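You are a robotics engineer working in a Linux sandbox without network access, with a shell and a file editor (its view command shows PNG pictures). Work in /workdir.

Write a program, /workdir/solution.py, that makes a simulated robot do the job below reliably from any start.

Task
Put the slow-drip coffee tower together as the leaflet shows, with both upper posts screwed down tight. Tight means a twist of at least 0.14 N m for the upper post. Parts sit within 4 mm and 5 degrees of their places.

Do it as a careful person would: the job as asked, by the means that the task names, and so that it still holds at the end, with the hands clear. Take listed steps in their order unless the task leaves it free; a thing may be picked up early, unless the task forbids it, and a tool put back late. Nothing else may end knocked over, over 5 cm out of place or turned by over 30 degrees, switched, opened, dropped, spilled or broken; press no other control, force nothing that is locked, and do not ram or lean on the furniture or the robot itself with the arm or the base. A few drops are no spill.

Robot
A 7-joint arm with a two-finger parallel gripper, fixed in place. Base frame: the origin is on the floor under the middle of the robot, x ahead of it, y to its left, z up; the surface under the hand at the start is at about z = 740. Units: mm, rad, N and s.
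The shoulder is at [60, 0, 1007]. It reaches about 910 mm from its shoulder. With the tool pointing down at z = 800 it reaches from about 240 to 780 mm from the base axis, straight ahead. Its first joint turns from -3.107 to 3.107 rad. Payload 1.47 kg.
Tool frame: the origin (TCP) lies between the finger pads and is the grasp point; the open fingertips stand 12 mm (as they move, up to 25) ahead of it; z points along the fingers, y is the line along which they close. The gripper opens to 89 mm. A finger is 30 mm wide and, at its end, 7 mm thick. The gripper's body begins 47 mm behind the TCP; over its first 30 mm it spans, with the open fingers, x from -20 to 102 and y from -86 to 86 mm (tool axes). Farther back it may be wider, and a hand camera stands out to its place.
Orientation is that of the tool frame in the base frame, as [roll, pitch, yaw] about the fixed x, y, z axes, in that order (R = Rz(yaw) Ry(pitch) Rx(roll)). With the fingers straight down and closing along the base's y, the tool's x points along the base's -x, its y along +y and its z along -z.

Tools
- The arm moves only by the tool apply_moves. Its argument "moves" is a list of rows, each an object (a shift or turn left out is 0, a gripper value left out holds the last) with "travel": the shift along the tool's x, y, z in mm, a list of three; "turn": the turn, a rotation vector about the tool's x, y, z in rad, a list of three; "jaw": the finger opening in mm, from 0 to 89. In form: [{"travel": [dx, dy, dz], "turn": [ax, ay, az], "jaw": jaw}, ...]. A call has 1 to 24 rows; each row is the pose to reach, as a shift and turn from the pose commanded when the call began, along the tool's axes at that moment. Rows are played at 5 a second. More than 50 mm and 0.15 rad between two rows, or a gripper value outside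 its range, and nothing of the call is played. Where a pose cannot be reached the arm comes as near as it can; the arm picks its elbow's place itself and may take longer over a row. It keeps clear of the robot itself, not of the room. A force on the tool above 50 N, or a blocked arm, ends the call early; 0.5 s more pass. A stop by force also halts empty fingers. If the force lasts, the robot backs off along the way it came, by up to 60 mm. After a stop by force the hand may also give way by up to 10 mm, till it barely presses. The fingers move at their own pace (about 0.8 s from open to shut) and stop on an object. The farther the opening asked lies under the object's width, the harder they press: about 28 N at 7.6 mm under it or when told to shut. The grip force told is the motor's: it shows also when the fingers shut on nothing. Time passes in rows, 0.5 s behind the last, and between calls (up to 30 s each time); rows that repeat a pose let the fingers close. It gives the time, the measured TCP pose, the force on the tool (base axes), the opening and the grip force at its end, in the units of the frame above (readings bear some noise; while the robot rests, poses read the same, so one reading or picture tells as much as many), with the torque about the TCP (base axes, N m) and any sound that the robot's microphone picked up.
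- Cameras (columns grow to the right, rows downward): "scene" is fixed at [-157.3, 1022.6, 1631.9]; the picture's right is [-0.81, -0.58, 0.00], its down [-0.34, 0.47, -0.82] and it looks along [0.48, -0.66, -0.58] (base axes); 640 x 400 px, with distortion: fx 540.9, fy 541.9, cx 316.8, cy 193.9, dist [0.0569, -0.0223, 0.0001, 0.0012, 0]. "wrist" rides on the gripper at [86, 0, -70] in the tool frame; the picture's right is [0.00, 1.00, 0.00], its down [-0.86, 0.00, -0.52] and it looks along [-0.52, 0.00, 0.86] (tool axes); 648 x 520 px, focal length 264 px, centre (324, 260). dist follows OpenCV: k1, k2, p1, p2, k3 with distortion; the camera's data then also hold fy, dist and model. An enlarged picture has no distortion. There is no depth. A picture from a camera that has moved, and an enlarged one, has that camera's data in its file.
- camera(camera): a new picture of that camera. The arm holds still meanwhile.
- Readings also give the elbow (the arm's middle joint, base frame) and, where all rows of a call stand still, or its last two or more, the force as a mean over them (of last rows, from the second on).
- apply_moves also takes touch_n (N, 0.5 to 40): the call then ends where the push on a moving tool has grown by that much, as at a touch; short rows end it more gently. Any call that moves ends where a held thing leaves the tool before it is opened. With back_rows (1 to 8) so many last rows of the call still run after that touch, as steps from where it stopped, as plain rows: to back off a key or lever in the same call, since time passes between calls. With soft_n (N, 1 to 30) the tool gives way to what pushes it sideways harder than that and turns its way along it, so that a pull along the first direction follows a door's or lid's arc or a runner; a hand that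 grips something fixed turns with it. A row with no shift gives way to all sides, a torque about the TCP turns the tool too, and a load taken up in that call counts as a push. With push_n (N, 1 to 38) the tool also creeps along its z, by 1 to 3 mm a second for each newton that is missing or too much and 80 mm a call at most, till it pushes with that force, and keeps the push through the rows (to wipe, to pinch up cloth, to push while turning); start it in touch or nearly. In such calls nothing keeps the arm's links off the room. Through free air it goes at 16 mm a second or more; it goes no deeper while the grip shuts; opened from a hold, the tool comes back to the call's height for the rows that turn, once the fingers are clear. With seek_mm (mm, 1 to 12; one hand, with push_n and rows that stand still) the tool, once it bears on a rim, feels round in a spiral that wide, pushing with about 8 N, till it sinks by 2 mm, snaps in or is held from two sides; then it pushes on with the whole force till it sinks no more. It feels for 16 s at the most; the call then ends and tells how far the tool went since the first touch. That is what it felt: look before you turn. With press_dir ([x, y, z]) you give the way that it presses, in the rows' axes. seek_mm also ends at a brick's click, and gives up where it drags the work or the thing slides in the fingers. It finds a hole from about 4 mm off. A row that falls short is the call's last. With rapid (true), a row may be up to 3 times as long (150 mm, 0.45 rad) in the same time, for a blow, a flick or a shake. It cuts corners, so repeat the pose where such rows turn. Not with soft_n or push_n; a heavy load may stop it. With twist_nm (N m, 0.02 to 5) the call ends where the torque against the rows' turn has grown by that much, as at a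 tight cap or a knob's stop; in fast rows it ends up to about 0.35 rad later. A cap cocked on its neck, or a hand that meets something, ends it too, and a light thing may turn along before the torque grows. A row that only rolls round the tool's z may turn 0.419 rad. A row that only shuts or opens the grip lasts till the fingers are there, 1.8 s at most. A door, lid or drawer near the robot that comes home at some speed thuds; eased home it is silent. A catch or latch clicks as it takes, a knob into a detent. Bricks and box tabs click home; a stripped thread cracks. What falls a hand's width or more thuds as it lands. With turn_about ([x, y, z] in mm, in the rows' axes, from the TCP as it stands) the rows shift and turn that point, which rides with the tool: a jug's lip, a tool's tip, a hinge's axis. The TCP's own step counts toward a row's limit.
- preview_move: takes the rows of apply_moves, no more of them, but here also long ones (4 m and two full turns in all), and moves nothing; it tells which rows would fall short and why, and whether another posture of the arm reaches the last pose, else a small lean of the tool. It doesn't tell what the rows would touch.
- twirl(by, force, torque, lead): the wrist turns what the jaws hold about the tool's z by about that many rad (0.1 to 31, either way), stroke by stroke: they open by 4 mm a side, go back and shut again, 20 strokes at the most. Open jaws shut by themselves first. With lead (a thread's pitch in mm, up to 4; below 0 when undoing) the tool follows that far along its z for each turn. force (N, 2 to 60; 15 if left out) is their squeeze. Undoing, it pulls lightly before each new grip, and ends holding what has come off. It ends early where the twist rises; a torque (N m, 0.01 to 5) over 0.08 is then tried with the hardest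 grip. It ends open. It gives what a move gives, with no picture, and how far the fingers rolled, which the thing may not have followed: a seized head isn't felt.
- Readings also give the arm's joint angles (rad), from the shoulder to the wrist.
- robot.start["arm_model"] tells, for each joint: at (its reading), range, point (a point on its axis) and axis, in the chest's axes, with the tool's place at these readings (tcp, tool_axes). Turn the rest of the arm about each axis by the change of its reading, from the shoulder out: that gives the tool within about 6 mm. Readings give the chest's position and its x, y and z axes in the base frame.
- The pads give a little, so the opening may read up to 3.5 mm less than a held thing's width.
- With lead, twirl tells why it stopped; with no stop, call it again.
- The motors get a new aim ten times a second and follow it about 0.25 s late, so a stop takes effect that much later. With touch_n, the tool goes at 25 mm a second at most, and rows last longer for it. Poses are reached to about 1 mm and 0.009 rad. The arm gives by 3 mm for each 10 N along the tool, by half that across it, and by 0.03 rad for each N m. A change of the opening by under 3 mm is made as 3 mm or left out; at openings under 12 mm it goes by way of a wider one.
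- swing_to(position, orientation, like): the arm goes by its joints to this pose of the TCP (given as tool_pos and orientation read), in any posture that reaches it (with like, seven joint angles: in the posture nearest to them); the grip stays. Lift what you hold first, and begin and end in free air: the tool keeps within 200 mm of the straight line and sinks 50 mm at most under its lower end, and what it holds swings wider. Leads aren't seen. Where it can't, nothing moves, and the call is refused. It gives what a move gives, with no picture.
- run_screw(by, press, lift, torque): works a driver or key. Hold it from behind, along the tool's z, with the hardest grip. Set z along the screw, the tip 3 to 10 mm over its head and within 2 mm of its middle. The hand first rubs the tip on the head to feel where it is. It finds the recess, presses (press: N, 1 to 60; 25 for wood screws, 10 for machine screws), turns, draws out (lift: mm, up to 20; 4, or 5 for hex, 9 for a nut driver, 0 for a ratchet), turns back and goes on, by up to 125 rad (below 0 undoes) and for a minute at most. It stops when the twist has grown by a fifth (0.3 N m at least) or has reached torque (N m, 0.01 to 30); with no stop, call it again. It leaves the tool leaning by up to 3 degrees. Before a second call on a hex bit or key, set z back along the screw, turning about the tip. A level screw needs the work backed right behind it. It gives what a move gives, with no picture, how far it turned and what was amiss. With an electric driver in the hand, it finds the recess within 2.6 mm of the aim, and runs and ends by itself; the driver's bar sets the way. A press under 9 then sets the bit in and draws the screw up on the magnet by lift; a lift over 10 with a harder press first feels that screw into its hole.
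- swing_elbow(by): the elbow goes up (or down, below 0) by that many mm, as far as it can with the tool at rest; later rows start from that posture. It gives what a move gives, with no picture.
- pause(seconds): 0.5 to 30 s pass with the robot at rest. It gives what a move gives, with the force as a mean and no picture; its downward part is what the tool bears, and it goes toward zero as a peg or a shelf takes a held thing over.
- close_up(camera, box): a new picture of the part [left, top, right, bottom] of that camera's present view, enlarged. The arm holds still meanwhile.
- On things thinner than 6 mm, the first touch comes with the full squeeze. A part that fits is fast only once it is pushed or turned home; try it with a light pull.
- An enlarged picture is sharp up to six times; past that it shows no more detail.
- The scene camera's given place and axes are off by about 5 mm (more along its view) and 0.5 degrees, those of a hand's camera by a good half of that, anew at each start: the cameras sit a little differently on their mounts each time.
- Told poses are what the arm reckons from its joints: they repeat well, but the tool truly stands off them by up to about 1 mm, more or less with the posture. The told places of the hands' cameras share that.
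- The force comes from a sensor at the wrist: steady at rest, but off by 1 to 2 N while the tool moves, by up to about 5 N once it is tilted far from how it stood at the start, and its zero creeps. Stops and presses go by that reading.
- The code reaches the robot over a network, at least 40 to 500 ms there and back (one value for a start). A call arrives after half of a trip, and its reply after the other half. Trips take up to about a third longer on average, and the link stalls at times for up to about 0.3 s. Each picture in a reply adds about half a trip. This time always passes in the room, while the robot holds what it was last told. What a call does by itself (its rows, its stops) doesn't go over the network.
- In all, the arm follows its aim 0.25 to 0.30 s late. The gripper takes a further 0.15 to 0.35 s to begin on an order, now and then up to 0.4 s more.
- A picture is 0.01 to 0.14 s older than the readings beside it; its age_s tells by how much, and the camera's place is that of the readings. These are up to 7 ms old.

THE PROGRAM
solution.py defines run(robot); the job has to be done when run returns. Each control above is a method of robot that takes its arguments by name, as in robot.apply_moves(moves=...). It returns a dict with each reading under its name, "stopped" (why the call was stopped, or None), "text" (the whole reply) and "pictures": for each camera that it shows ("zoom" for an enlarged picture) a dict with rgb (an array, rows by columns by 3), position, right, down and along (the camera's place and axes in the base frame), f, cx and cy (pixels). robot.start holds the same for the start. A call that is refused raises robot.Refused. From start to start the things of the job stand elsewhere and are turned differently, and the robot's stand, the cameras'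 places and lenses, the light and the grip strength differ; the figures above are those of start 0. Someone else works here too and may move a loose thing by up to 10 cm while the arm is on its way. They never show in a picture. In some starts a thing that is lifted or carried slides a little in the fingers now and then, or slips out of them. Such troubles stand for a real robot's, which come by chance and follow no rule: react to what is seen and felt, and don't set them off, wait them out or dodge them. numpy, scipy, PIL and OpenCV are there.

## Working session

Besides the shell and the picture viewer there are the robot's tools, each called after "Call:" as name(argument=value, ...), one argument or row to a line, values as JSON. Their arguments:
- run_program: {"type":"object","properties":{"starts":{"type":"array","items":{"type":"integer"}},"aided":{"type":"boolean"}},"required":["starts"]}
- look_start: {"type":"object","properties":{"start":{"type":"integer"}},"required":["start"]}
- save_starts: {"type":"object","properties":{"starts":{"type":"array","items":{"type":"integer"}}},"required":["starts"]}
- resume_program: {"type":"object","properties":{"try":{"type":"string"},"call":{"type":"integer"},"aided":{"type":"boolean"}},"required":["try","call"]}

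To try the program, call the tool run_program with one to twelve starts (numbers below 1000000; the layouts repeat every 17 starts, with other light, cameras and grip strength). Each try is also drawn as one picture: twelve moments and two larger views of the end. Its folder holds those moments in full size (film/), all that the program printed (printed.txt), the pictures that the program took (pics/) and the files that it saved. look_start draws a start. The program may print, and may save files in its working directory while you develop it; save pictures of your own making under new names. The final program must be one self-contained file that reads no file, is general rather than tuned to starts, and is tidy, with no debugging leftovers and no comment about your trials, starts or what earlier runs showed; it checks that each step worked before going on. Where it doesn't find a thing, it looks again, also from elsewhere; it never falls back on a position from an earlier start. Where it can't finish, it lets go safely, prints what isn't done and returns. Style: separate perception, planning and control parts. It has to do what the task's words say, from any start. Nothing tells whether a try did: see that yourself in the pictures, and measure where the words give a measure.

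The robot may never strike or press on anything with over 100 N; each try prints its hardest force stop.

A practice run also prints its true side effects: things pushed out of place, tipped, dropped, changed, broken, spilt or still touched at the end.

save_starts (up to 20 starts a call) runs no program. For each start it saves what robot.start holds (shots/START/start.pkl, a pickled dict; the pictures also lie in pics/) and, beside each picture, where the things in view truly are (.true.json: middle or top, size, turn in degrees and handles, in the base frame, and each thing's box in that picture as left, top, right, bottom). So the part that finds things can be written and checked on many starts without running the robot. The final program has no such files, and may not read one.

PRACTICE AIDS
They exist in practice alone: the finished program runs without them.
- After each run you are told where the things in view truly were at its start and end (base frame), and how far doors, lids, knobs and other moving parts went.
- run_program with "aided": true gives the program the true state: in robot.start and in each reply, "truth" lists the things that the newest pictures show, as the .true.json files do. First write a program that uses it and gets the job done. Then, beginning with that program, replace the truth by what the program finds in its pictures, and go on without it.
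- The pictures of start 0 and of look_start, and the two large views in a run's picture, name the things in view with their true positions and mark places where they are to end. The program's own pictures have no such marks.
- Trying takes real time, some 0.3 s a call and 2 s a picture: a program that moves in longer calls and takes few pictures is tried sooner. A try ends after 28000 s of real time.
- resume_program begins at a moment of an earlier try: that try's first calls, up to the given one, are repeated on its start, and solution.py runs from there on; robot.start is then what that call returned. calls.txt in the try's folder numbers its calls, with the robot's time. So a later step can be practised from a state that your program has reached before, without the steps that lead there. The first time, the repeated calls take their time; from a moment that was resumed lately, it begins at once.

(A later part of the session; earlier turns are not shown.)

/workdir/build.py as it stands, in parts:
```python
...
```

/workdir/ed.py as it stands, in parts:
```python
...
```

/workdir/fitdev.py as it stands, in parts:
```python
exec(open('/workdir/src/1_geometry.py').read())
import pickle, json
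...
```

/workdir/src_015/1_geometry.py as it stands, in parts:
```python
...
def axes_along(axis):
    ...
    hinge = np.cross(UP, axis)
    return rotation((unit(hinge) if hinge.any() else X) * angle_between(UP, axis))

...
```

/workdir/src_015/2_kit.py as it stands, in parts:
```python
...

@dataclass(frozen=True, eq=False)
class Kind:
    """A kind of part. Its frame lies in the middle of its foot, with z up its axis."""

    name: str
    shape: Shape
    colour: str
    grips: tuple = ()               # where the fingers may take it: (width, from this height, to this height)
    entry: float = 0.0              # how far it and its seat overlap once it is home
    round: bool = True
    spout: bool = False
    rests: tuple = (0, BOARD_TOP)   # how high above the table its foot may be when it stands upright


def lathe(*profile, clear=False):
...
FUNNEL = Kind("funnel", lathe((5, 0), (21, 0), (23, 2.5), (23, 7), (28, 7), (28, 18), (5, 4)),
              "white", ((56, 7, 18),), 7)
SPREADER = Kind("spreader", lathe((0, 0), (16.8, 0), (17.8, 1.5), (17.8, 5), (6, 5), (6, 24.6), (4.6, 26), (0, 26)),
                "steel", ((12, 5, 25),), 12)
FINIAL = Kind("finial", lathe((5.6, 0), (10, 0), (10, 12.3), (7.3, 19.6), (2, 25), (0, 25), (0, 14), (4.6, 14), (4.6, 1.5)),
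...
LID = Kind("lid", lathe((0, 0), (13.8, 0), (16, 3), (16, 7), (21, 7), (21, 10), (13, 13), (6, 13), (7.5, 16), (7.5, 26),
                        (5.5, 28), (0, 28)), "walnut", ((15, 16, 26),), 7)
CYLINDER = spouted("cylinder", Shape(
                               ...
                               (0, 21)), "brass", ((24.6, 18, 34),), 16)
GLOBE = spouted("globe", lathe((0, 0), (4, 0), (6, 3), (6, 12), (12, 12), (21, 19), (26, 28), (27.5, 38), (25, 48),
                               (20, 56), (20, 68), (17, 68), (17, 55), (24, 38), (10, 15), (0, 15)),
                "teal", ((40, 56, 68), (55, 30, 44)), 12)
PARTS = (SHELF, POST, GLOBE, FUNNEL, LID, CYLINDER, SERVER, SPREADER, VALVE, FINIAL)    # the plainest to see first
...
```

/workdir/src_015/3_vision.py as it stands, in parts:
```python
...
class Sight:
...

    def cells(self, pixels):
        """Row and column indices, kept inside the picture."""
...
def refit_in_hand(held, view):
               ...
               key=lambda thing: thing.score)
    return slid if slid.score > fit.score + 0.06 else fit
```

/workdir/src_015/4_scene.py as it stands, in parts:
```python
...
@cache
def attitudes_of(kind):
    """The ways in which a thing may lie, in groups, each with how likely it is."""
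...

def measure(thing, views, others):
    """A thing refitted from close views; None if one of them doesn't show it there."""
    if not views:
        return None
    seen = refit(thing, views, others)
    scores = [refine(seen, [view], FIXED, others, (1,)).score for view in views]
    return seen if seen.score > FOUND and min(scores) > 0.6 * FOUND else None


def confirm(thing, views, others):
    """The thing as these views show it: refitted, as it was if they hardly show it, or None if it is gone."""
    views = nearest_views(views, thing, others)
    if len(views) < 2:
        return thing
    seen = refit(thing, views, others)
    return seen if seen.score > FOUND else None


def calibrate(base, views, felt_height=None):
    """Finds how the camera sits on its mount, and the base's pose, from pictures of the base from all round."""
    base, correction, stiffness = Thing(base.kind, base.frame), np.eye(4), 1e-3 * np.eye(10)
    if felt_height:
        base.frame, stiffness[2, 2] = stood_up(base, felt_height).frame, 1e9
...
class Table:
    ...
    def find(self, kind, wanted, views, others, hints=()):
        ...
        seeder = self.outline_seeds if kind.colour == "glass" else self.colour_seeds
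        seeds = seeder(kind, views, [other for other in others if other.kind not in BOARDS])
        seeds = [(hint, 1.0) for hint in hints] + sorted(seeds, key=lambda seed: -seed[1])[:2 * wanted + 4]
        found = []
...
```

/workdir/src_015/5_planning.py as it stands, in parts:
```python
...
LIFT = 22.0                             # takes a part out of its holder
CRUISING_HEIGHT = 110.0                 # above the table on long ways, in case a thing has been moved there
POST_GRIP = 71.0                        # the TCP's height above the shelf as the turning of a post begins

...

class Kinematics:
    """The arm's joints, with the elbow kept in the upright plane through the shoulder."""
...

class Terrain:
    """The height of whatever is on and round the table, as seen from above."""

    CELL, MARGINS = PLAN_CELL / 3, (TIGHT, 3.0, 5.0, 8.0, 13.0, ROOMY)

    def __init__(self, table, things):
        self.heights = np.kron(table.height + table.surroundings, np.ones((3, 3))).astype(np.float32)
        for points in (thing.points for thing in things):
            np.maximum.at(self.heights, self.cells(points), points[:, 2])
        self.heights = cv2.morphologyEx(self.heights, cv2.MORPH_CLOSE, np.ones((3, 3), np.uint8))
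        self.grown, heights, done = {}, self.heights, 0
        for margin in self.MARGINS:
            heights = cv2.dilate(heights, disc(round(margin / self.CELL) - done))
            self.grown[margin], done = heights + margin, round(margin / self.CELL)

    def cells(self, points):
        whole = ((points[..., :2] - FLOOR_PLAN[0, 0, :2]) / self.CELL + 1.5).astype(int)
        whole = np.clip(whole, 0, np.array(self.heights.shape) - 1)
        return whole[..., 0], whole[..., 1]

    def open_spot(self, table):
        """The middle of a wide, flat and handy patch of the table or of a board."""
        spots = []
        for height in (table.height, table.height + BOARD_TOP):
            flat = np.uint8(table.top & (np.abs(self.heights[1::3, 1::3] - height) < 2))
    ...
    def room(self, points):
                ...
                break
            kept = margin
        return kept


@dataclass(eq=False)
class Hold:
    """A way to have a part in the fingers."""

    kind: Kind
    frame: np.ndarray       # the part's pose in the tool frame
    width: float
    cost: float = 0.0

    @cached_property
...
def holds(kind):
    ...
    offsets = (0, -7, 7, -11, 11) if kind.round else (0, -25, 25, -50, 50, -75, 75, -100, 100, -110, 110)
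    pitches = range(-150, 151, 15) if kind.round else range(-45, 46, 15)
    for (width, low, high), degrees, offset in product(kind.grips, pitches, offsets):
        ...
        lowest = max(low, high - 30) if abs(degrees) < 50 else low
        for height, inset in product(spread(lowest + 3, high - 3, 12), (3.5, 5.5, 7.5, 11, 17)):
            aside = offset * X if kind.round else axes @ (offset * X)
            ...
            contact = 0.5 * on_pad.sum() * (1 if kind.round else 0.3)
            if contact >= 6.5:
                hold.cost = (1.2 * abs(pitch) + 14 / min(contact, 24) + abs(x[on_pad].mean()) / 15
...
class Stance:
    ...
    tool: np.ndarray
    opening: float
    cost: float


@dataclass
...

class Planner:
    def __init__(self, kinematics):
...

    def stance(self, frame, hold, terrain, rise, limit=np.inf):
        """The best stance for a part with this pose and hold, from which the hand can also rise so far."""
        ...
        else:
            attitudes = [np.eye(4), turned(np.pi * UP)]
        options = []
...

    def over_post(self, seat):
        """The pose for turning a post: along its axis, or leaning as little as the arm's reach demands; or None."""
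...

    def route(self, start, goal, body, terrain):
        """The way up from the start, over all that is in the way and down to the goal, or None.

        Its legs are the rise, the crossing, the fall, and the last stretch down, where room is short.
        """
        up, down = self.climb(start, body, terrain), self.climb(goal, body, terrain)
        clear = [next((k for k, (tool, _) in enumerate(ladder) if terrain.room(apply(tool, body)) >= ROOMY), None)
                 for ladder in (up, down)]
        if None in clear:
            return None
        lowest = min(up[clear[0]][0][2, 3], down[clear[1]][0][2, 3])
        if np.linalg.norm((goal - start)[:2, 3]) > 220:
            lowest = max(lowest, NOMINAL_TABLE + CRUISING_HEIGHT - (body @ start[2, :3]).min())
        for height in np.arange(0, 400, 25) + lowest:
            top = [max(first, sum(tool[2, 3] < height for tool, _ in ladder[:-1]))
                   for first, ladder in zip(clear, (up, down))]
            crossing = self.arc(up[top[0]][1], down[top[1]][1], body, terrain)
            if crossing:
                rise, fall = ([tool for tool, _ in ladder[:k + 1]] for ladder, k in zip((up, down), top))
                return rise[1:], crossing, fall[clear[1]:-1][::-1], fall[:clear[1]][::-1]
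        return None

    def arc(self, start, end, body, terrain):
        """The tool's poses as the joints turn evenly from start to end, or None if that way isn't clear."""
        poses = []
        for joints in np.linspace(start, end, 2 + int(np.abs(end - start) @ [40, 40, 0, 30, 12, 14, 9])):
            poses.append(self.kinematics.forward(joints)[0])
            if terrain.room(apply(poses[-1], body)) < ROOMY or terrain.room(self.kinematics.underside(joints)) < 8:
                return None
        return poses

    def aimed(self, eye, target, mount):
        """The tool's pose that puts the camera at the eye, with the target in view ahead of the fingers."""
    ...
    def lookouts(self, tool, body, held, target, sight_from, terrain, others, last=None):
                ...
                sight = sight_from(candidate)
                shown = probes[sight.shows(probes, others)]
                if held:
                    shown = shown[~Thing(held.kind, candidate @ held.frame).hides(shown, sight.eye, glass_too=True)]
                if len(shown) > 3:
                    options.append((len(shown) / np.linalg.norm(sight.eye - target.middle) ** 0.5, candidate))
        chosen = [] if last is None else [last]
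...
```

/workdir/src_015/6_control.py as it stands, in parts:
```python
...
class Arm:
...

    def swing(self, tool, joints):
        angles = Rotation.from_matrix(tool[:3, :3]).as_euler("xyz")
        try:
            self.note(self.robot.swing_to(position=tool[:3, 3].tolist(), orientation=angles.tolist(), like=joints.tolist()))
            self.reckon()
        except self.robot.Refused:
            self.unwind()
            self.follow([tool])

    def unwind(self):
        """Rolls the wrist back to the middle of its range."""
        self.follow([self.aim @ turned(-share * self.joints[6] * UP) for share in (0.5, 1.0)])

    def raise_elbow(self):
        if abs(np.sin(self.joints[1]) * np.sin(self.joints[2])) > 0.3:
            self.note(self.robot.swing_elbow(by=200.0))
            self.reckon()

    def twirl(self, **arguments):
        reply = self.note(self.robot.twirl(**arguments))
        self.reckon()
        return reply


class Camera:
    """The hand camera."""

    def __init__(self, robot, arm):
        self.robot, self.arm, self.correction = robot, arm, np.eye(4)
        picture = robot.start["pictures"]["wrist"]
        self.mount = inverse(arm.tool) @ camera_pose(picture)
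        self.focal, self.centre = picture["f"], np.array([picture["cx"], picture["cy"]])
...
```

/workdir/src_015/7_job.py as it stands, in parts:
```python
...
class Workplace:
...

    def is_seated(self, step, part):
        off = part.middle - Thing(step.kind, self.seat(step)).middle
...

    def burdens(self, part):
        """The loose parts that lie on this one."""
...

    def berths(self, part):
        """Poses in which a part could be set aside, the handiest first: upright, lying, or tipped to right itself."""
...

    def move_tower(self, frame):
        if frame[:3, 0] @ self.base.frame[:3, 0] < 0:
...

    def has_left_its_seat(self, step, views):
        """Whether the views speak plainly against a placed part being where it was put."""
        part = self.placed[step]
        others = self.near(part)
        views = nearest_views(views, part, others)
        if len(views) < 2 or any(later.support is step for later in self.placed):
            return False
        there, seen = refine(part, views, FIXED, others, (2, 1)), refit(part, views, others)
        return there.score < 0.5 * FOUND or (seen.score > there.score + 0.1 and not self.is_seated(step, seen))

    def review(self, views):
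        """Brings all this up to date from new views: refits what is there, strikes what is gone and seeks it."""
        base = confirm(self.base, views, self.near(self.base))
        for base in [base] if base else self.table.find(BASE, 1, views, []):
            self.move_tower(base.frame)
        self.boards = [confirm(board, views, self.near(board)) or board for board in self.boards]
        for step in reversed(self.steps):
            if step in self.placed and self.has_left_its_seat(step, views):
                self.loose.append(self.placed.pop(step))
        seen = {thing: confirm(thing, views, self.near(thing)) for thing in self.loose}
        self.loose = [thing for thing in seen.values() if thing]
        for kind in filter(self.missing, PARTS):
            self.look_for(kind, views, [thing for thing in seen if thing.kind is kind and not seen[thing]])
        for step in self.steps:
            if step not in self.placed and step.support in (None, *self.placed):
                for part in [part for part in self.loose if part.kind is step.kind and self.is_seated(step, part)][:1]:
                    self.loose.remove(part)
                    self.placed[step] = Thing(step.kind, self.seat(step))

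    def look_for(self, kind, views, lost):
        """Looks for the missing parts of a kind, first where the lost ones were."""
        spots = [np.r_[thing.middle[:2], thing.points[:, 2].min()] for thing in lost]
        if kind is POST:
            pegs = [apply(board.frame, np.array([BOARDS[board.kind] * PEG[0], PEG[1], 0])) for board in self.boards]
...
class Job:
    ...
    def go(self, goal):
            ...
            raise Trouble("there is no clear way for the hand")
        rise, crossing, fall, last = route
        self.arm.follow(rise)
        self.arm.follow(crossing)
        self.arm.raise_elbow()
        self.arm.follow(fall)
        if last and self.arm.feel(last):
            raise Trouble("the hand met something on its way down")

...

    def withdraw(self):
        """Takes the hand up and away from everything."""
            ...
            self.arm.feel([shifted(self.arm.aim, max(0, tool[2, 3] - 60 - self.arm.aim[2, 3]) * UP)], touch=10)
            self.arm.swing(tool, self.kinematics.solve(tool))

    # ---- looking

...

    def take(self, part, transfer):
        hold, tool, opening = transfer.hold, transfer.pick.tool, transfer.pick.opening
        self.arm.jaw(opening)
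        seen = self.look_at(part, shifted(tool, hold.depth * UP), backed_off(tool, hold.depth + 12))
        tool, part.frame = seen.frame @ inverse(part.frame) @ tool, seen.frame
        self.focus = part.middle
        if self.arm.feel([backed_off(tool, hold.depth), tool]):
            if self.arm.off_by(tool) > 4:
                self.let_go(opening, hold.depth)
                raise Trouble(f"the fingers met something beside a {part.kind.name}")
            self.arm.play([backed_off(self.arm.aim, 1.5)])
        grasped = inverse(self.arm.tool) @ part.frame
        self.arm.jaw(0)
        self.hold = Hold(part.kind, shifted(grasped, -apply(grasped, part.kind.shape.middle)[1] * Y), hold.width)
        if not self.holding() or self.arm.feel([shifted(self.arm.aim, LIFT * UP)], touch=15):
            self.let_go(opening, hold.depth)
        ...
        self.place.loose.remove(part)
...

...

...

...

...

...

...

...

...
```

```bash
cd /workdir; cat > e1.py <<'E'
from ed import *
# ---- kit
sub('src/2_kit.py','''    rests: tuple = (0, BOARD_TOP)   # how high above the table its foot may be when it stands upright
''','''    rests: tuple = (0, BOARD_TOP)   # how high above the table its foot may be when it stands upright
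    rights_from: float = 0.0        # the tilt, in degrees, from which it falls back on its foot
''')
sub('src/2_kit.py','''"white", ((56, 7, 18),), 7)''','''"white", ((56, 7, 18),), 7, rights_from=70)''')
sub('src/2_kit.py','''"steel", ((12, 5, 25),), 12)''','''"steel", ((12, 5, 25), (35.6, 1.5, 5)), 12, rights_from=50)''')
sub('src/2_kit.py','''"walnut", ((15, 16, 26),), 7)''','''"walnut", ((15, 16, 26), (42, 7, 10)), 7, rights_from=65)''')
sub('src/2_kit.py','(26, 28), (27.5, 38), (25, 48),','(26.4, 28), (28, 38), (25.6, 48),')
sub('src/2_kit.py','((40, 56, 68), (55, 30, 44))','((40, 56, 68), (56, 30, 44))')
# ---- vision
sub('src/3_vision.py','slid.score > fit.score + 0.06','slid.score > fit.score + 0.1')
span('src/4_scene.py','def measure(','def calibrate(','''def measure(thing, views, others):
    """A thing refitted from close views; None if one that should show it there doesn't."""
    views = [view for view in views if view.outline(thing, 120, others)[2].sum() > 15]
    if not views:
        return None
    seen = refit(thing, views, others)
    scores = [refine(seen, [view], FIXED, others, (1,)).score for view in views]
    return seen if seen.score > FOUND and min(scores) > 0.6 * FOUND else None


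def confirm(thing, views, others):
    """Refits a thing in place if these views show it well; tells whether it is still there."""
    views = nearest_views(views, thing, others)
    if len(views) < 2:
        return True
    seen = refit(thing, views, others)
    if seen.score > FOUND:
        thing.frame, thing.score = seen.frame, seen.score
    return seen.score > FOUND


''')
sub('src/4_scene.py','''        seeds = seeder(kind, views, [other for other in others if other.kind not in BOARDS])
''','''        backdrops = (*BOARDS, BASE) if kind.colour != "grounds" else BOARDS
        seeds = seeder(kind, views, [other for other in others if other.kind not in backdrops])
''')
# ---- planning
sub('src/5_planning.py','CRUISING_HEIGHT = 110.0 ','CRUISING_HEIGHT = 95.0  ')
sub('src/5_planning.py','''POST_GRIP =''','''HEADROOM = 76.0                         # above the table, under the tower's lower shelf and what hangs from it
POST_GRIP =''')
span('src/5_planning.py','class Terrain:','    def cells(','''class Terrain:
    """The height of whatever is on and round the table, as seen from above or from a lower ceiling."""

    CELL, MARGINS = PLAN_CELL / 3, (TIGHT, 3.0, 5.0, 8.0, 13.0, ROOMY)

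    def __init__(self, table, things, ceiling=np.inf):
        self.table, self.things, self.ceiling = table, things, table.height + HEADROOM
        self.roofs = [thing for thing in things if thing.kind is SHELF and thing.frame[2, 3] > self.ceiling]
        self.heights = np.kron(table.height + table.surroundings, np.ones((3, 3))).astype(np.float32)
        for points in (thing.points for thing in things):
            points = points[points[:, 2] < ceiling]
            np.maximum.at(self.heights, self.cells(points), points[:, 2])
        self.heights = cv2.morphologyEx(self.heights, cv2.MORPH_CLOSE, np.ones((3, 3), np.uint8))
        self.grown, heights, done = {}, self.heights, 0
        for margin in self.MARGINS:
            heights = cv2.dilate(heights, disc(round(margin / self.CELL) - done))
            self.grown[margin], done = heights + margin, round(margin / self.CELL)

    @cached_property
    def beneath(self):
        return Terrain(self.table, self.things, self.ceiling)

''')
sub('src/5_planning.py','''    def open_spot(self, table):
        """The middle of a wide, flat and handy patch of the table or of a board."""
        spots = []
''','''    def open_spot(self):
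        """The middle of a wide, flat and handy patch of the table or of a board."""
        table, spots = self.table, []
''')
sub('src/5_planning.py','''            kept = margin
        return kept
''','''            kept = margin
        return kept

    def room_beneath(self, points):
        """The same for points that may be under the tower's shelves."""
        low = points[:, 2] < self.ceiling - 4
        return min(self.room(points[~low]), self.beneath.room(points[low])) if self.roofs else self.room(points)

    def covers(self, points):
        """Whether any of these points is under a shelf of the tower."""
        low = points[points[:, 2] < self.ceiling] * [1, 1, 0]
        return any((roof.distance(low + roof.middle[2] * UP) < 6).any() for roof in self.roofs)
''')
sub('src/5_planning.py','''        for height, inset in product(spread(lowest + 3, high - 3, 12), (3.5, 5.5, 7.5, 11, 17)):''',
'''        border = min(3, (high - low) / 2)
        for height, inset in product(spread(lowest + border, high - border, 12), (3.5, 5.5, 7.5, 11, 17)):''')
sub('src/5_planning.py','if contact >= 6.5:','if contact >= min(6.5, high - low):')
sub('src/5_planning.py','''    opening: float
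    cost: float
''','''    opening: float
    cost: float = 0.0
    tuck: float = 0.0       # how far the hand has to back off before there is nothing above it
''')
span('src/5_planning.py','    def stance(','    def over_post(','''    def access(self, tool, hold, opening, terrain, tucks):
        """The room for the hand at a grasp and on its way out, with the first of these tucks that frees it."""
        hand, room = hand_points(hold.width, opening), ROOMY
        for tuck in tucks:
            frame = backed_off(tool, tuck)
            room = terrain.room_beneath(apply(frame, hand[::9])) and min(room, terrain.room_beneath(apply(frame, hand)))
            held = apply(frame, hold.points)
            if not room or (tuck and not terrain.room_beneath(held + 4 * UP)):
                break
            if not terrain.covers(np.vstack([apply(frame, hand), held])):
                return min(room, terrain.room(apply(backed_off(tool, max(tuck, hold.depth)), hand))), tuck
        return 0.0, 0.0

    def stance(self, frame, hold, terrain, rise, limit=np.inf, tucks=(0,)):
        """The best stance for a part with this pose and hold, from which the hand can also rise so far."""
        if hold.kind.round:
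            frame = pose(frame[:3, 3], axes_along(frame[:3, 2]))
            spins = heading(frame[:3, 2]) + np.arange(24) * np.pi / 12
            attitudes = [turned(spin * UP) for spin in spins]
        else:
            attitudes = [np.eye(4), turned(np.pi * UP), turned(np.pi * X), turned(np.pi * Y)]
        options = []
        for attitude in attitudes:
            tool = frame @ hold.kind.turned_over(attitude) @ inverse(hold.frame)
            outward = unit((tool[:3, 3] - self.kinematics.shoulder) * [1, 1, 0])
            cost = 0.5 * (1 - tool[:3, 0] @ unit(outward + UP)) + (1 + tool[2, 2]) * (1.5 - outward @ tool[:3, 2])
            cost += abs(tool[2, 1])
            if tool[2, 2] < 0.05 and cost < limit:
                for gap, dearer in ((6, 0), (3.5, 0.6)):
                    room, tuck = self.access(tool, hold, hold.width + 2 * gap, terrain, tucks)
                    if room:
                        options.append(Stance(tool, hold.width + 2 * gap, cost + dearer + 5 / room + tuck / 40, tuck))
                    if room >= 8:
                        break
        for option in sorted(options, key=lambda option: option.cost):
            if option.cost < limit and all(self.reaches(tool, terrain) for tool in (
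                    shifted(backed_off(option.tool, option.tuck), rise * UP), option.tool,
                    backed_off(option.tool, max(option.tuck, hold.depth)))):
                return option
        return None

    def grasp(self, part, hold, terrain, limit=np.inf):
        """The best stance for taking a part with this hold, or None."""
        if hold.can_lift(part.frame) and hold.fits:
            return self.stance(part.frame, hold, terrain, LIFT, limit, range(0, 101, 10))
        return None

    def transfer(self, part, seat, terrain, choice=None):
        """The best way to take a part to a seat, by any hold or by one of a choice; None if there is none."""
        best, least = None, np.inf
        for hold in choice or holds(part.kind):
            if hold.cost + 0.8 < least and hold.can_lift(seat):
                pick = self.grasp(part, hold, terrain, least - hold.cost - 0.4)
                place = pick and self.stance(seat, hold, terrain, part.kind.entry + 12, least - hold.cost - pick.cost)
                if place:
                    best = Transfer(hold, pick, seat, place)
                    least = best.cost
        return best

    def removal(self, part, berths, terrain):
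        """The way to take a part to the first of these berths that it can be taken to, or None."""
        choice = [hold for hold in holds(part.kind) if self.grasp(part, hold, terrain)]
        return next(filter(None, (choice and self.transfer(part, berth, terrain, choice) for berth in berths)), None)

''')
sub('src/5_planning.py','''            attitudes = [np.eye(4), turned(np.pi * UP), turned(np.pi * X), turned(np.pi * Y)]''','''            attitudes = [np.eye(4), turned(np.pi * UP)]''')
sub('src/5_planning.py','hold.kind.turned_over(attitude)','attitude')
span('src/5_planning.py','    def route(','    def aimed(','''    def route(self, start, goal, body, terrain):
        """The way up from the start, over all that is in the way and down to the goal, or None."""
        up, down = self.climb(start, body, terrain), self.climb(goal, body, terrain)
        clear = [next((k for k, (tool, _) in enumerate(ladder) if terrain.room(apply(tool, body)) >= ROOMY), None)
                 for ladder in (up, down)]
        if None in clear:
            return None
        lowest = min(up[clear[0]][0][2, 3], down[clear[1]][0][2, 3])
        if np.linalg.norm((goal - start)[:2, 3]) > 220:
            lowest = max(lowest, terrain.table.height + CRUISING_HEIGHT - (body @ start[2, :3]).min())
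        for height in np.arange(0, 400, 25) + lowest:
            top = [max(first, sum(tool[2, 3] < height for tool, _ in ladder[:-1]))
                   for first, ladder in zip(clear, (up, down))]
            crossing = self.arc(up[top[0]][1], down[top[1]][1], body, terrain)
            if crossing:
                return Route([tool for tool, _ in up[1:clear[0] + 1]],
                             [up[clear[0] + 1:top[0] + 1], crossing, down[clear[1]:top[1]][::-1]],
                             [tool for tool, _ in down[:clear[1]][::-1]])
        return None

    def arc(self, start, end, body, terrain):
        """The tool's poses, with the joint angles, as these turn evenly from start to end; None if that isn't clear."""
        poses = []
        for joints in np.linspace(start, end, 2 + int(np.abs(end - start) @ [40, 40, 0, 30, 12, 14, 9])):
            tool = self.kinematics.forward(joints)[0]
            if terrain.room(apply(tool, body)) < ROOMY or terrain.room(self.kinematics.underside(joints)) < 8:
                return None
            poses.append((tool, joints))
        return poses

''')
sub('src/5_planning.py','''class Planner:''','''@dataclass
class Route:
    """Poses of the tool: up out of a cramped place, legs through open air (with joint angles), and down into another."""

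    out: list
    legs: list
    down: list


class Planner:''')
sub('src/5_planning.py','''                shown = probes[sight.shows(probes, others)]
                if held:
                    shown = shown[~Thing(held.kind, candidate @ held.frame).hides(shown, sight.eye, glass_too=True)]
''','''                if held:
                    sight.mask(Thing(held.kind, candidate @ held.frame))
                shown = probes[sight.shows(probes, others)]
''')
# ---- control
span('src/6_control.py','    def swing(','    def twirl(','''    def swing(self, tool, joints):
        """Goes by the joints to a pose, in the posture nearest to these; tells whether the robot would."""
        angles = Rotation.from_matrix(tool[:3, :3]).as_euler("xyz")
        try:
            reply = self.note(self.robot.swing_to(position=tool[:3, 3].tolist(), orientation=angles.tolist(),
                                                  like=joints.tolist()))
        except self.robot.Refused:
            return False
        self.aim, self.readings = (self.tool, 1) if reply["stopped"] else (tool, 4)
        return not reply["stopped"]

    def repose(self, joints):
        """Brings the arm back to a posture that it has strayed from, by small steps and with the tool in place."""
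        if abs(self.joints[2]) > 0.45 or abs(self.joints[4] - joints[4]) > 1.5:
            for like in np.linspace(self.joints, joints, 2 + int(np.abs(joints - self.joints).max() / 0.4))[1:]:
                self.swing(self.aim, like)

    def travel(self, leg):
        """Follows poses through open air in their postures, a few at a time where the wrist is nearly straight."""
        while leg:
            count = next((k + 1 for k, (_, joints) in enumerate(leg) if abs(joints[5]) < 0.5
                          and np.abs(joints - leg[0][1])[[4, 6]].max() > 0.4), len(leg))
            self.follow([tool for tool, _ in leg[:count]])
            self.repose(leg[count - 1][1])
            leg = leg[count:]

    def unwind(self):
        """Rolls the wrist back to the middle of its range."""
        self.follow([self.aim @ turned(-share * self.joints[6] * UP) for share in (0.5, 1.0)])

''')
E
python3 e1.py
```

```text
(no output)
```

```bash
cd /workdir; cat > e2.py <<'E'
from ed import *
span('src/6_control.py','    def travel(','    def unwind(','''    def travel(self, leg):
        """Follows poses through open air in their postures, a few at a time where the wrist is nearly straight."""
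        while leg:
            count = next((k + 1 for k, (_, joints) in enumerate(leg)
                          if abs(joints[5]) < 0.5 and np.abs(joints - leg[0][1]).max() > 0.35), len(leg))
            self.repose(leg[0][1])
            self.follow([tool for tool, _ in leg[:count]])
            self.repose(leg[count - 1][1])
            leg = leg[count:]

''')
J='src/7_job.py'
span(J,'    def berths(','    def move_tower(','''    def blockers(self, step):
        """The loose parts that lie in the step's seat or over it."""
        seated = Thing(step.kind, self.seat(step)).points[::3]
        way = np.vstack([seated + rise * UP for rise in (2, 12, 22, 32)])
        return [part for part in self.loose if part.distance(way).min() < -1]

    def berths(self, part):
        """Poses to set a part aside in, the handiest first: upright, tipped so as to right itself, lying, or as it is."""
        kind, berths = part.kind, []
        for board, (x, y) in product(self.boards if kind.spout else (), HOLDERS):
            holder = Thing(kind, board.frame @ pose([BOARDS[board.kind] * x, y, HOLDER_TOP - kind.entry]))
            if all(other.distance(holder.middle) > 55 for other in self.loose if other is not part):
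                berths.append(holder.frame)
        tilts = [90] if kind.spout else sorted({0, kind.rights_from / 2, kind.rights_from, 90 * kind.round})
        attitudes = [axes for tilt in tilts for axes in all_round(np.radians(tilt), np.pi / 2 * np.sin(np.radians(tilt)) + 0.01)]
        spot = self.terrain(part).open_spot()
        for axes in attitudes + [part.frame[:3, :3]]:
            thing = Thing(kind, pose(axes=axes))
            berths.append(shifted(thing.frame, spot - [*thing.middle[:2], thing.points[:, 2].min()]))
        return berths

''')
span(J,'    def has_left_its_seat(','    def look_for(','''    def has_left_its_seat(self, step, views):
        """Whether the views speak plainly against a placed part being where it was put."""
        part = self.placed[step]
        others = self.near(part)
        views = nearest_views(views, part, others)
        if len(views) < 2 or any(later.support is step for later in self.placed):
            return False
        there, seen = refine(part, views, FIXED, others, (2, 1)), refit(part, views, others)
        if self.is_seated(step, seen, slack=2):
            return seen.score < 0.6 * FOUND
        return there.score < 0.5 * FOUND or seen.score > max(FOUND, there.score + 0.1)

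    def review(self, views):
        """Brings all this up to date from new views: refits what is there, strikes what is gone and seeks it."""
        base = Thing(BASE, self.base.frame)
        for base in [base] if confirm(base, views, self.near(self.base)) else self.table.find(BASE, 1, views, []):
            self.move_tower(base.frame)
        for board in self.boards:
            confirm(board, views, self.near(board))
        for step in reversed(self.steps):
            if step in self.placed and self.has_left_its_seat(step, views):
                self.loose.append(self.placed.pop(step))
        lost = [part for part in self.loose if not confirm(part, views, self.near(part))]
        self.loose = [part for part in self.loose if part not in lost]
        for kind in filter(self.missing, PARTS):
            self.look_for(kind, views, [part for part in lost if part.kind is kind])
        for step in self.steps:
            if step not in self.placed and step.support in (None, *self.placed):
                for part in [part for part in self.loose if part.kind is step.kind and self.is_seated(step, part)][:1]:
                    self.loose.remove(part)
                    self.placed[step] = Thing(step.kind, self.seat(step))

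''')
span(J,'    def is_seated(','    def burdens(','''    def is_seated(self, step, part, slack=1):
        off = np.linalg.norm(part.middle - Thing(step.kind, self.seat(step)).middle)
        return (off < slack * SEATED_WITHIN + THREAD_LENGTH * (step.kind is POST)
                and angle_between(part.axis, UP) < slack * UPRIGHT_WITHIN)

''')
sub(J,'''        rise, crossing, fall, last = route
        self.arm.follow(rise)
        self.arm.follow(crossing)
        self.arm.raise_elbow()
        self.arm.follow(fall)
        if last and self.arm.feel(last):
''','''        self.arm.follow(route.out)
        for leg in route.legs:
            self.arm.travel(leg)
        if route.down and self.arm.feel(route.down):
''')
span(J,'    def withdraw(','    # ---- looking','''    def swing(self, tool):
        """Takes the hand, which is high up already, to another such pose from whatever posture the arm is in."""
        if not self.arm.swing(tool, self.kinematics.solve(tool)):
            self.arm.unwind()
            self.arm.follow([tool])

    def withdraw(self):
        """Takes the hand up and away from everything."""
        tool = self.high_above(heading(self.arm.tool[:3, 3] - self.kinematics.shoulder))[0]
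        try:
            self.go(tool)
        except Trouble:
            self.arm.feel([shifted(self.arm.aim, max(0, tool[2, 3] - 60 - self.arm.aim[2, 3]) * UP)], touch=10)
            self.swing(tool)

''')
sub(J,'''                self.arm.swing(tool, self.kinematics.solve(tool))
            views''','''                self.swing(tool)
            views''')
span(J,'    def take(','    def holding(','''    def take(self, part, transfer):
        hold, tool, opening, tuck = transfer.hold, transfer.pick.tool, transfer.pick.opening, transfer.pick.tuck
        depth = max(hold.depth, tuck)
        self.arm.jaw(opening)
        seen = self.look_at(part, shifted(backed_off(tool, tuck), hold.depth * UP), backed_off(tool, depth + 12))
        tool, part.frame = seen.frame @ inverse(part.frame) @ tool, seen.frame
        self.focus = part.middle
        if self.arm.feel([backed_off(tool, depth), tool]):
            if self.arm.off_by(tool) > 4:
                self.let_go(opening, depth)
                raise Trouble(f"the fingers met something beside a {part.kind.name}")
            self.arm.play([backed_off(self.arm.aim, 1.5)])
        grasped = inverse(self.arm.tool) @ part.frame
        self.arm.jaw(0)
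        self.hold = Hold(part.kind, shifted(grasped, -apply(grasped, part.kind.shape.middle)[1] * Y), hold.width)
        way_out = [shifted(backed_off(self.arm.aim, back), rise * UP) for back, rise in ((0, 4), (tuck, 4), (tuck, LIFT))]
        if not self.holding() or self.arm.feel(way_out if tuck else way_out[2:], touch=15):
            self.let_go(opening, depth)
            raise Trouble(f"a {part.kind.name} could not be lifted")
        self.place.loose.remove(part)
        self.taken_from = part.frame

''')
sub(J,'stance = Stance(self.hold.tool_for(place.seat(step), stance.tool), stance.opening, 0)','stance = Stance(self.hold.tool_for(place.seat(step), stance.tool), stance.opening)')
sub(J,'''            if self.check_hold():
                stance = self.planner.stance(place.seat(step), self.hold, place.terrain(), above[2])
''','''            if self.check_hold():
                stance = self.planner.stance(place.seat(step), self.hold, place.terrain(), above[2])
''')
span(J,'    def set_down(','    def tighten(','''    def set_down(self, frame, stance):
        """Sets the held part down off the tower, and finds out how it has come to rest."""
        self.go(shifted(self.hold.tool_for(frame, stance.tool), LIFT * UP))
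        self.check_hold()
        home = self.hold.tool_for(frame, stance.tool)
        self.arm.feel([shifted(home, LIFT * UP)])
        if self.arm.lower(home) > 8 and self.hold.kind.spout and frame[2, 2] > 0.99:
            self.arm.seek(home, 10.0)
        part = Thing(self.hold.kind, self.arm.tool @ self.hold.frame)
        self.place.loose.append(part)
        self.focus = part.middle
        self.let_go(stance.opening, self.hold.depth)

    def make_room(self, parts):
        """Sets one of these parts down more handily, or else moves one of their neighbours away."""
        place = self.place
        gaps = {other: min(other.distance(part.probes).min() for part in parts) for other in place.loose}
        for mover in sorted((other for other in gaps if gaps[other] < 80 and not place.burdens(other)), key=gaps.get):
            transfer = self.planner.removal(mover, place.berths(mover), place.terrain(mover))
            if transfer:
                self.take(mover, transfer)
                self.set_down(transfer.seat, transfer.place)
                return self.survey()
        raise Trouble(f"no {parts[0].kind.name} can be reached")

    def fit(self, step):
        """Takes a part of the step's kind to its seat, or makes room for that."""
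        place, seat = self.place, self.place.seat(step)
        blockers, parts = place.blockers(step), [part for part in place.loose if part.kind is step.kind]
        if not parts:
            raise Trouble(f"no {step.kind.name} is to be found")
        for part in sorted(parts, key=lambda part: np.linalg.norm(part.middle - seat[:3, 3])):
            if not place.burdens(part) and blockers in ([], [part]):
                transfer = self.planner.transfer(part, seat, place.terrain(part))
                if transfer:
                    self.take(part, transfer)
                    return self.put(step, transfer.place)
        return self.make_room(blockers or parts)

''')
sub(J,'np.linalg.norm(seen.frame[:3, 3] - place.seat(step)[:3, 3]) > SEATED_WITHIN','(seen.frame - place.seat(step))[2, 3] > SEATED_WITHIN')
span(J,'    def empty_hand(','    def take_stock(','''    def empty_hand(self):
        """Sets down whatever is held: where it came from, in the open or, failing that, on what is under it."""
        try:
            if self.holding():
                terrain, held = self.place.terrain(), Thing(self.hold.kind, self.arm.tool @ self.hold.frame)
                for frame in [self.taken_from] + self.place.berths(held):
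                    stance = self.planner.stance(frame, self.hold, terrain, LIFT)
                    if stance:
                        return self.set_down(frame, stance)
        except Trouble as trouble:
            self.report(trouble)
        if self.holding():
            self.arm.feel([shifted(self.arm.aim, -400 * UP)], touch=4)
            self.let_go(self.hold.width + 12, self.hold.depth)
        if self.hold:
            self.hold, self.focus = None, self.arm.tool[:3, 3]
        return None

''')
E
python3 e2.py; python3 build.py; python3 -c "import solution"; grep -n "all_round" src/*.py
```

```text
1911 lines
src/4_scene.py:24:def all_round(tilt, step):
src/4_scene.py:36:    return [([axes for tilt in tilts for axes in all_round(np.radians(tilt), 0.27)], odds) for tilts, odds in groups.items()]
src/7_job.py:72:        attitudes = [axes for tilt in tilts for axes in all_round(np.radians(tilt), np.pi / 2 * np.sin(np.radians(tilt)) + 0.01)]
```

```bash
cd /workdir; cat > e3.py <<'E'
from ed import *
J='src/7_job.py'
span(J,'''        tilts = [90] if''','    def move_tower(','''        terrain, attitudes = self.terrain(part), []
        for tilt in np.radians([90] if kind.spout else sorted({0, kind.rights_from / 2, kind.rights_from, 90 * kind.round})):
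            yaws = heading(part.middle) + np.arange(1 if kind.round and not tilt else 6) * np.pi / 3
            attitudes += [rotation(yaw * UP) @ rotation(tilt * Y) for yaw in yaws]
        spot = terrain.open_spot()
        for axes in attitudes + [part.frame[:3, :3]]:
            thing = Thing(kind, pose(axes=axes))
            thing.frame = shifted(thing.frame, spot - [*thing.middle[:2], thing.points[:, 2].min()])
            berths += [thing.frame] * bool(terrain.room(thing.points + 5 * UP))
        return berths

''')
E
python3 e3.py; cat > t23.py <<'E'
from dev import *
REST={'server':[0,90,90,180],'funnel':[0,180,180,90],'cylinder':[90,90,180],'spreader':[0,120,120],'valve':[90,63,180],'finial':[0,90,90],'globe':[83,110,180],'lid':[0,130,130],'post':[90],'shelf':[0]}
RUNS=['015_start0','015_start6','015_start7','015_start8','013_start1','013_start2','013_start3','013_start4','013_start5']
def sf(op): return lambda tool: Sight(tool@MOUNT,264,np.array([324,260.]),np.array([648,520]),tool,op)
def setup(seed,near):
    rng=np.random.default_rng(seed); name=RUNS[seed%len(RUNS)]
    r=Run(name,'survey'); pl=Planner(Kinematics(r.start)); j=Workplace(); j.table,j.base,j.boards,j.loose=r.table,r.base,r.boards,r.loose
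    k=rng.integers(20)
    for step in j.steps[:k+1]:
        parts=sorted((p for p in j.loose if p.kind is step.kind),key=lambda p:np.linalg.norm(p.middle-j.base.middle))
        if not parts: return None
        j.loose.remove(parts[0])
        if step is not j.steps[k]: j.placed[step]=Thing(step.kind,j.seat(step))
    step=j.steps[k]; origin=parts[0].middle
    for _ in range(300):
        tilt=np.radians(rng.choice(REST[step.kind.name])); t=Thing(step.kind,pose(axes=rotation(rng.uniform(0,6.3)*UP)@rotation(tilt*Y)))
        xy=(apply(j.base.frame,np.array([rng.uniform(-150,150),rng.uniform(-75,75),0])) if near else origin+rng.uniform(0,1)*(j.seat(step)[:3,3]-origin)+rng.normal(0,40,3))[:2]
        for floor in (0,10,12):
            t.frame=shifted(t.frame,np.r_[xy-t.middle[:2],j.table.height+floor+0.1-t.points[:,2].min()])
            if all(o.distance(t.points).min()>0 for o in j.things()):
                under=np.r_[xy,j.table.height+floor-3]
                if floor==0 or any(o.distance(under)<0 for o in j.things()): return name,j,pl,step,t
                break
def checkway(j,pl,part,tr,step=None):
    h=tr.hold; T=tr.pick.tool; tuck=tr.pick.tuck; depth=max(h.depth,tuck); empty=hand_points(round(tr.pick.opening)); full=np.vstack([hand_points(round(h.width)),h.points])
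    L1=pl.lookouts(shifted(backed_off(T,tuck),h.depth*UP),empty,None,part,sf(tr.pick.opening),j.terrain(),j.near(part),backed_off(T,depth+12))
    ok=[len(L1)==2]; ok.append(ok[0] and bool(pl.route(L1[0],L1[1],empty,j.terrain())))
    ok.append(bool(pl.route(shifted(backed_off(T,tuck),22*UP),shifted(tr.place.tool,30*UP),full,j.terrain(part))))
    return '' if all(ok) else f' WAY{np.int8(ok)}'
def trial(a):
    seed,near=a; s=setup(seed,near)
    if s is None: return None
    name,j,pl,step,part=s; j.loose=[p for p in j.loose if p.kind is not step.kind]+[part]; seat=j.seat(step); t0=time.time()
    tl=lambda t:np.degrees(angle_between(t.axis,UP))
    out=f'{seed} {name[4:]} {step.kind.name} tilt {tl(part):.0f} at {apply(inverse(j.base.frame),part.middle).round()} r {np.linalg.norm(part.middle[:2]):.0f}:'
    for n in range(5):
        bl=j.blockers(step)
        tr=bl in ([],[part]) and pl.transfer(part,seat,j.terrain(part))
        if tr: out+=f' direct c{tr.cost:.0f} tuck {tr.pick.tuck}'+checkway(j,pl,part,tr); break
        gaps={other:other.distance(part.probes).min() for other in j.loose}
        for mover in sorted((o for o in gaps if gaps[o]<80 and not j.burdens(o)),key=gaps.get):
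            mv=pl.removal(mover,j.berths(mover),j.terrain(mover))
            if mv:
                out+=checkway(j,pl,mover,mv); mover.frame=mv.seat; out+=f' {"self" if mover is part else mover.kind.name}->{tl(mover):.0f}'+f' tuck {mv.pick.tuck}'*bool(mv.pick.tuck)
                if 1<tl(mover)<=mover.kind.rights_from+1: mover.frame=pose([*mover.middle[:2],mover.points[:,2].min()])
                break
        else: out+=' STUCK'; break
    else: out+=' LOOP'
    return out+f' {time.time()-t0:.0f}s'
if __name__=='__main__':
    import multiprocessing as mp
    near=int(sys.argv[1]); seeds=[int(a) for a in sys.argv[2:]]; seeds=range(*seeds) if len(seeds)==2 else seeds
    with mp.Pool(2) as p: R=[o for o in p.map(trial,[(s,near) for s in seeds],1) if o]
    open(f'tmp/t23_{near}.txt','w').write('\n'.join(R))
    bad=[o for o in R if any(w in o for w in('STUCK','LOOP','WAY'))]
    print(len(R),'trials',len(bad),'bad',sum('->' in o for o in R),'regrasp; max time',max(int(o.split()[-1][:-1]) for o in R)); print('\n'.join(bad[:25]))
E
time python3 t23.py 0 0 60
```

```text
47 trials 11 bad 16 regrasp; max time 154
5 start2 valve tilt 180 at [-36.  62.  17.] r 621: globe->0 STUCK 30s
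7 start4 lid tilt 130 at [-88. -38.  26.] r 514: STUCK 3s
9 start0 cylinder tilt 180 at [ -27. -138.   34.] r 566: direct c6 tuck 0 WAY[1 1 0] 4s
10 start6 finial tilt 90 at [ 69. -96.  10.] r 718: self->90 self->90 self->90 self->90 self->90 LOOP 43s
11 start7 funnel tilt 180 at [110. -95.  19.] r 488: valve->90 globe->90 STUCK 41s
12 start8 valve tilt 180 at [-49. -50.  30.] r 605: globe->0 globe->0 globe->0 globe->0 globe->0 LOOP 154s
19 start6 shelf tilt 0 at [  30. -134.    4.] r 684: valve->0 globe->0 STUCK 60s
37 start6 funnel tilt 180 at [ -55. -359.   19.] r 678: lid->0 post->0 cylinder->0 spreader->0 STUCK 72s
43 start4 spreader tilt 120 at [ 52. 300.  22.] r 642: shelf->0 self->90 self->90 self->90 self->90 LOOP 53s
50 start2 finial tilt 90 at [ 69. 129.  10.] r 497: self->90 self->90 self->90 self->90 self->90 LOOP 39s
59 start2 finial tilt 90 at [-140.  354.   20.] r 608: self->90 self->90 self->90 self->90 self->90 LOOP 43s
real	7m20.149s
user	13m51.720s
sys	0m1.515s
```

```bash
cd /workdir; python3 build.py debug.py; grep -c . tmp/t23_0.txt; grep -v "STUCK\|LOOP" tmp/t23_0.txt | grep -- "->" | cut -c1-150; python3 - <<'E'
from dev import *
for k in PARTS:
    t=time.time(); H=holds(k); ok=[h for h in H if h.fits]
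    al=sorted({int(round(np.degrees(angle_between(h.frame[:3,2],-UP))))*int(np.sign(h.frame[0,2]+1e-9)) for h in ok})
    print(k.name,len(H),len(ok),f'{time.time()-t:.0f}s',al[0],al[-1],len(al))
E
```

```text
2016 lines
47
1 start6 spreader tilt 120 at [-120.  376.   22.] r 661: self->50 direct c4 tuck 0 24s
15 start3 lid tilt 130 at [-103. -197.   24.] r 463: self->33 direct c3 tuck 0 12s
39 start8 lid tilt 130 at [ 28. 316.  24.] r 539: self->33 direct c3 tuck 0 11s
45 start0 lid tilt 130 at [12. 43. 26.] r 526: self->65 tuck 20 direct c3 tuck 0 5s
46 start6 spreader tilt 120 at [ -43. -402.   22.] r 710: self->50 direct c4 tuck 0 14s
52 start4 lid tilt 130 at [  4. 176.  14.] r 575: self->65 direct c3 tuck 0 19s
55 start6 lid tilt 130 at [ -34. -314.   24.] r 676: self->65 direct c3 tuck 0 4s
shelf 702 604 1s -45 45 7
post 2066 1989 3s -150 150 21
globe 1759 898 2s -150 150 21
funnel 865 865 1s -150 150 21
lid 1387 540 1s -150 150 21
cylinder 1983 1959 4s -150 150 21
server 1696 1682 2s -150 150 21
spreader 1830 683 1s -150 150 21
valve 892 892 1s -150 150 21
finial 872 872 1s -150 150 21
```

```bash
cd /workdir; cat > t24.py <<'E'
from t23 import *
import collections
name,j,pl,step,part=setup(int(sys.argv[1]),0)
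j.loose=[]; T=j.terrain(); spot=T.open_spot(); print('spot',spot)
def al(h): return int(round(np.degrees(angle_between(h.frame[:3,2],UP))))
for kind,tilts in ((FINIAL,(90,0)),(FUNNEL,(180,105,90,70)),(VALVE,(180,120,90,63))):
  for tilt in tilts:
    t=Thing(kind,pose(axes=rotation((heading(spot)+np.pi*(tilt<150))*UP)@rotation(np.radians(tilt)*Y))); t.frame=shifted(t.frame,spot-[*t.middle[:2],t.points[:,2].min()])
    t0=time.time(); c=collections.Counter(al(h)*int(np.sign(h.frame[0,2]+1e-9)) for h in holds(kind) if pl.grasp(t,h,T))
    print(kind.name,tilt,dict(sorted(c.items())),f'{time.time()-t0:.0f}s')
E
python3 t24.py 50
```

```text
spot [508.5   72.   740.64]
finial 90 {-120: 5, -105: 9, -90: 21, -75: 9} 5s
finial 0 {-165: 2, -150: 1, 135: 2, 150: 1, 165: 2, 180: 10} 4s
funnel 180 {} 1s
funnel 105 {-135: 26, -120: 23, -105: 30, -90: 40, -75: 36, -60: 34, -45: 35, 30: 6, 45: 11, 60: 28, 75: 36, 90: 34, 105: 28, 120: 5} 10s
funnel 90 {-150: 8, -135: 27, -120: 31, -105: 38, -90: 40, -75: 36, -60: 24, -45: 7, 45: 7, 60: 5, 75: 13, 90: 40, 105: 31, 120: 27, 135: 10} 10s
funnel 70 {-150: 25, -135: 46, -120: 38, -105: 38, -90: 40, -75: 25, 75: 6, 90: 13, 105: 22, 120: 33, 150: 5} 13s
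valve 180 {} 2s
valve 120 {-120: 4, -105: 4, -90: 15, -75: 23, -60: 28, -45: 28, -30: 5, 45: 14, 60: 21, 75: 9, 90: 5} 6s
valve 90 {-120: 11, -105: 16, -90: 21, -75: 16, -60: 1, 90: 7, 105: 1, 120: 1} 5s
valve 63 {-150: 13, -135: 28, -120: 30, -105: 29, -90: 7, 90: 1, 150: 7} 7s
```

```bash
cd /workdir; cat > e4.py <<'E'
from ed import *
sub('src/1_geometry.py','(unit(hinge) if hinge.any() else X)','(unit(hinge) if np.linalg.norm(hinge) > 1e-6 else X)')
sub('src/5_planning.py','range(-150, 151, 15)','range(-165, 181, 15)')
E
python3 e4.py; cat > t24.py <<'E'
from t23 import *
name,j,pl,step,part=setup(50,0)
j.loose=[]; j.boards=[]; j.placed={}; j.base.frame=shifted(j.base.frame,[0,-2000,0]); j.table.surroundings*=0; T=j.terrain()
def al(h): return int(round(np.degrees(angle_between(h.frame[:3,2],UP))))
for kind,tilt in ((FINIAL,90),(VALVE,90),(FUNNEL,180),(FINIAL,0)):
  H=[h for h in holds(kind) if h.fits and (al(h)>=120 or tilt!=90)]
  for r in (400,480,560,640,720):
    out=[]
    for yaw in np.arange(5 if tilt==90 else 1)*np.pi/4:
        t=Thing(kind,pose(axes=rotation(yaw*UP)@rotation(np.radians(tilt)*Y))); t.frame=shifted(t.frame,np.array([r,0,j.table.height])-[*t.middle[:2],t.points[:,2].min()])
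        f=al if tilt else lambda h:180-al(h)
        out.append(next((f(h) for h in sorted(H,key=lambda h:-f(h)) if pl.grasp(t,h,T)),None))
    print(kind.name,tilt,r,out,flush=True)
E
time python3 t24.py
```

```text
finial 90 400 [120, 120, 150, None, None]
finial 90 480 [120, 150, 150, 135, None]
finial 90 560 [120, 135, 150, 150, 150]
finial 90 640 [None, 120, 150, 150, 150]
finial 90 720 [None, None, 150, 150, 150]
valve 90 400 [120, 150, 150, 150, None]
valve 90 480 [120, 150, 150, 150, 120]
valve 90 560 [120, 135, 150, 150, 150]
valve 90 640 [None, 120, 150, 150, 150]
valve 90 720 [None, None, 150, 150, 150]
funnel 180 400 [45]
funnel 180 480 [45]
funnel 180 560 [45]
funnel 180 640 [45]
funnel 180 720 [45]
finial 0 400 [45]
finial 0 480 [45]
finial 0 560 [45]
finial 0 640 [45]
finial 0 720 [45]
real	0m49.640s
user	0m49.524s
sys	0m0.092s
```

```bash
cd /workdir; cat > e5.py <<'E'
from ed import *
P='src/5_planning.py'; J='src/7_job.py'
sub(P,'(3.5, 5.5, 7.5, 11, 17)):','(2, 3.5, 5.5, 7.5, 11, 17)):')
span(P,'    def removal(','    def over_post(','''    def can_grasp(self, part, terrain):
        return any(self.grasp(part, hold, terrain) for hold in holds(part.kind))

    def removal(self, part, berths, terrain, seat=None):
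        """The way to the first of these berths that a part can be taken to, if possible one that leads on to a seat."""
        choice, first = [hold for hold in holds(part.kind) if self.grasp(part, hold, terrain)], None
        for berth in berths if choice else ():
            transfer = self.transfer(part, berth, terrain, choice)
            if transfer and (seat is None or self.transfer(at_rest(Thing(part.kind, berth)), seat, terrain)):
                return transfer
            first = first or transfer
        return first

''')
sub(P,'''class Kinematics:''','''def at_rest(thing):
    """A thing as it will lie once it is let go: upright, if it is tipped little enough to right itself."""
    rights_itself = angle_between(thing.axis, UP) < np.radians(thing.kind.rights_from + 1)
    return stood_up(thing, thing.points[:, 2].min()) if rights_itself else thing


class Kinematics:''')
span(J,'''        terrain, attitudes = self.terrain(part), []''','''        spot = terrain.open_spot()''','''        terrain, attitudes = self.terrain(part), []
        tilts = [90, 120] if kind.spout else sorted({0, kind.rights_from / 2, kind.rights_from, 90 * kind.round, 120 * kind.round})
        for tilt in np.radians(tilts):
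            yaws = heading(part.middle) + np.radians([90, -90, 135, -135, 180, 0] if tilt or not kind.round else [0])
            attitudes += [rotation(yaw * UP) @ rotation(tilt * Y) for yaw in yaws]
''')
sub(J,'''yaws = heading(part.middle) + np''','''yaws = heading(spot) + np''')
sub(J,'''        terrain, attitudes = self.terrain(part), []
''','''        terrain, attitudes = self.terrain(part), []
        spot = terrain.open_spot()
''')
sub(J,'''        spot = terrain.open_spot()
        for axes in attitudes + ''','''        for axes in attitudes + ''')
span(J,'    def make_room(','    def fit(','''    def clearing(self, parts, seat):
        """The part to set aside, with the way to do it: one of these, to lie more handily, or one that hems them in."""
        place, planner = self.place, self.planner
        for part in parts:
            if not place.burdens(part):
                yield part, planner.removal(part, place.berths(part), place.terrain(part), seat)
        for part in parts:
            gaps = {other: other.distance(part.probes).min() for other in place.loose if other is not part}
            neighbours = sorted((other for other in gaps if gaps[other] < 90), key=gaps.get)
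            culprits = [other for other in neighbours if planner.can_grasp(part, place.terrain(part, other))]
            for other in place.burdens(part) + culprits + neighbours:
                if not place.burdens(other):
                    berths = [berth for berth in place.berths(other) if part.distance(berth[:3, 3]) > 70]
                    yield other, planner.removal(other, berths, place.terrain(other))

    def make_room(self, parts, seat=None):
        for mover, transfer in self.clearing(parts, seat):
            if transfer:
                self.take(mover, transfer)
                self.set_down(transfer.seat, transfer.place)
                return self.survey()
        raise Trouble(f"no {parts[0].kind.name} can be reached")

''')
sub(J,'return self.make_room(blockers or parts)','return self.make_room(blockers) if blockers else self.make_room(parts, seat)')
span('t23.py','''        gaps={other''','''        else: out+=' STUCK''','''        job=Job.__new__(Job); job.place,job.planner=j,pl
        for mover,mv in (job.clearing(bl,None) if bl else job.clearing([part],seat)):
            if mv:
                out+=checkway(j,pl,mover,mv); mover.frame=mv.seat; out+=f' {"self" if mover is part else mover.kind.name}->{tl(mover):.0f}'+f' tuck {mv.pick.tuck}'*bool(mv.pick.tuck)
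                mover.frame=at_rest(mover).frame
                if 119<tl(mover)<121 and mover.kind not in (SPREADER,LID):
                    z=mover.points[:,2].min(); xy=mover.middle[:2]; mover.frame=pose(axes=rotation(heading(mover.axis)*UP)@rotation(np.pi/2*Y)); mover.frame=shifted(mover.frame,np.r_[xy-mover.middle[:2],z-mover.points[:,2].min()])
                break
''')
E
python3 e5.py; (time python3 t23.py 0 5 7 9 10 11 12 19 37 43 50 59 1) 2>&1 | grep -v "^$\|user\|sys"; cat tmp/t23_0.txt | grep -v "STUCK\|LOOP\|WAY"
```

```text
Still running in the background as job /tmp/bash_jobs.1000/4c6878574769 (pid 4869).
```

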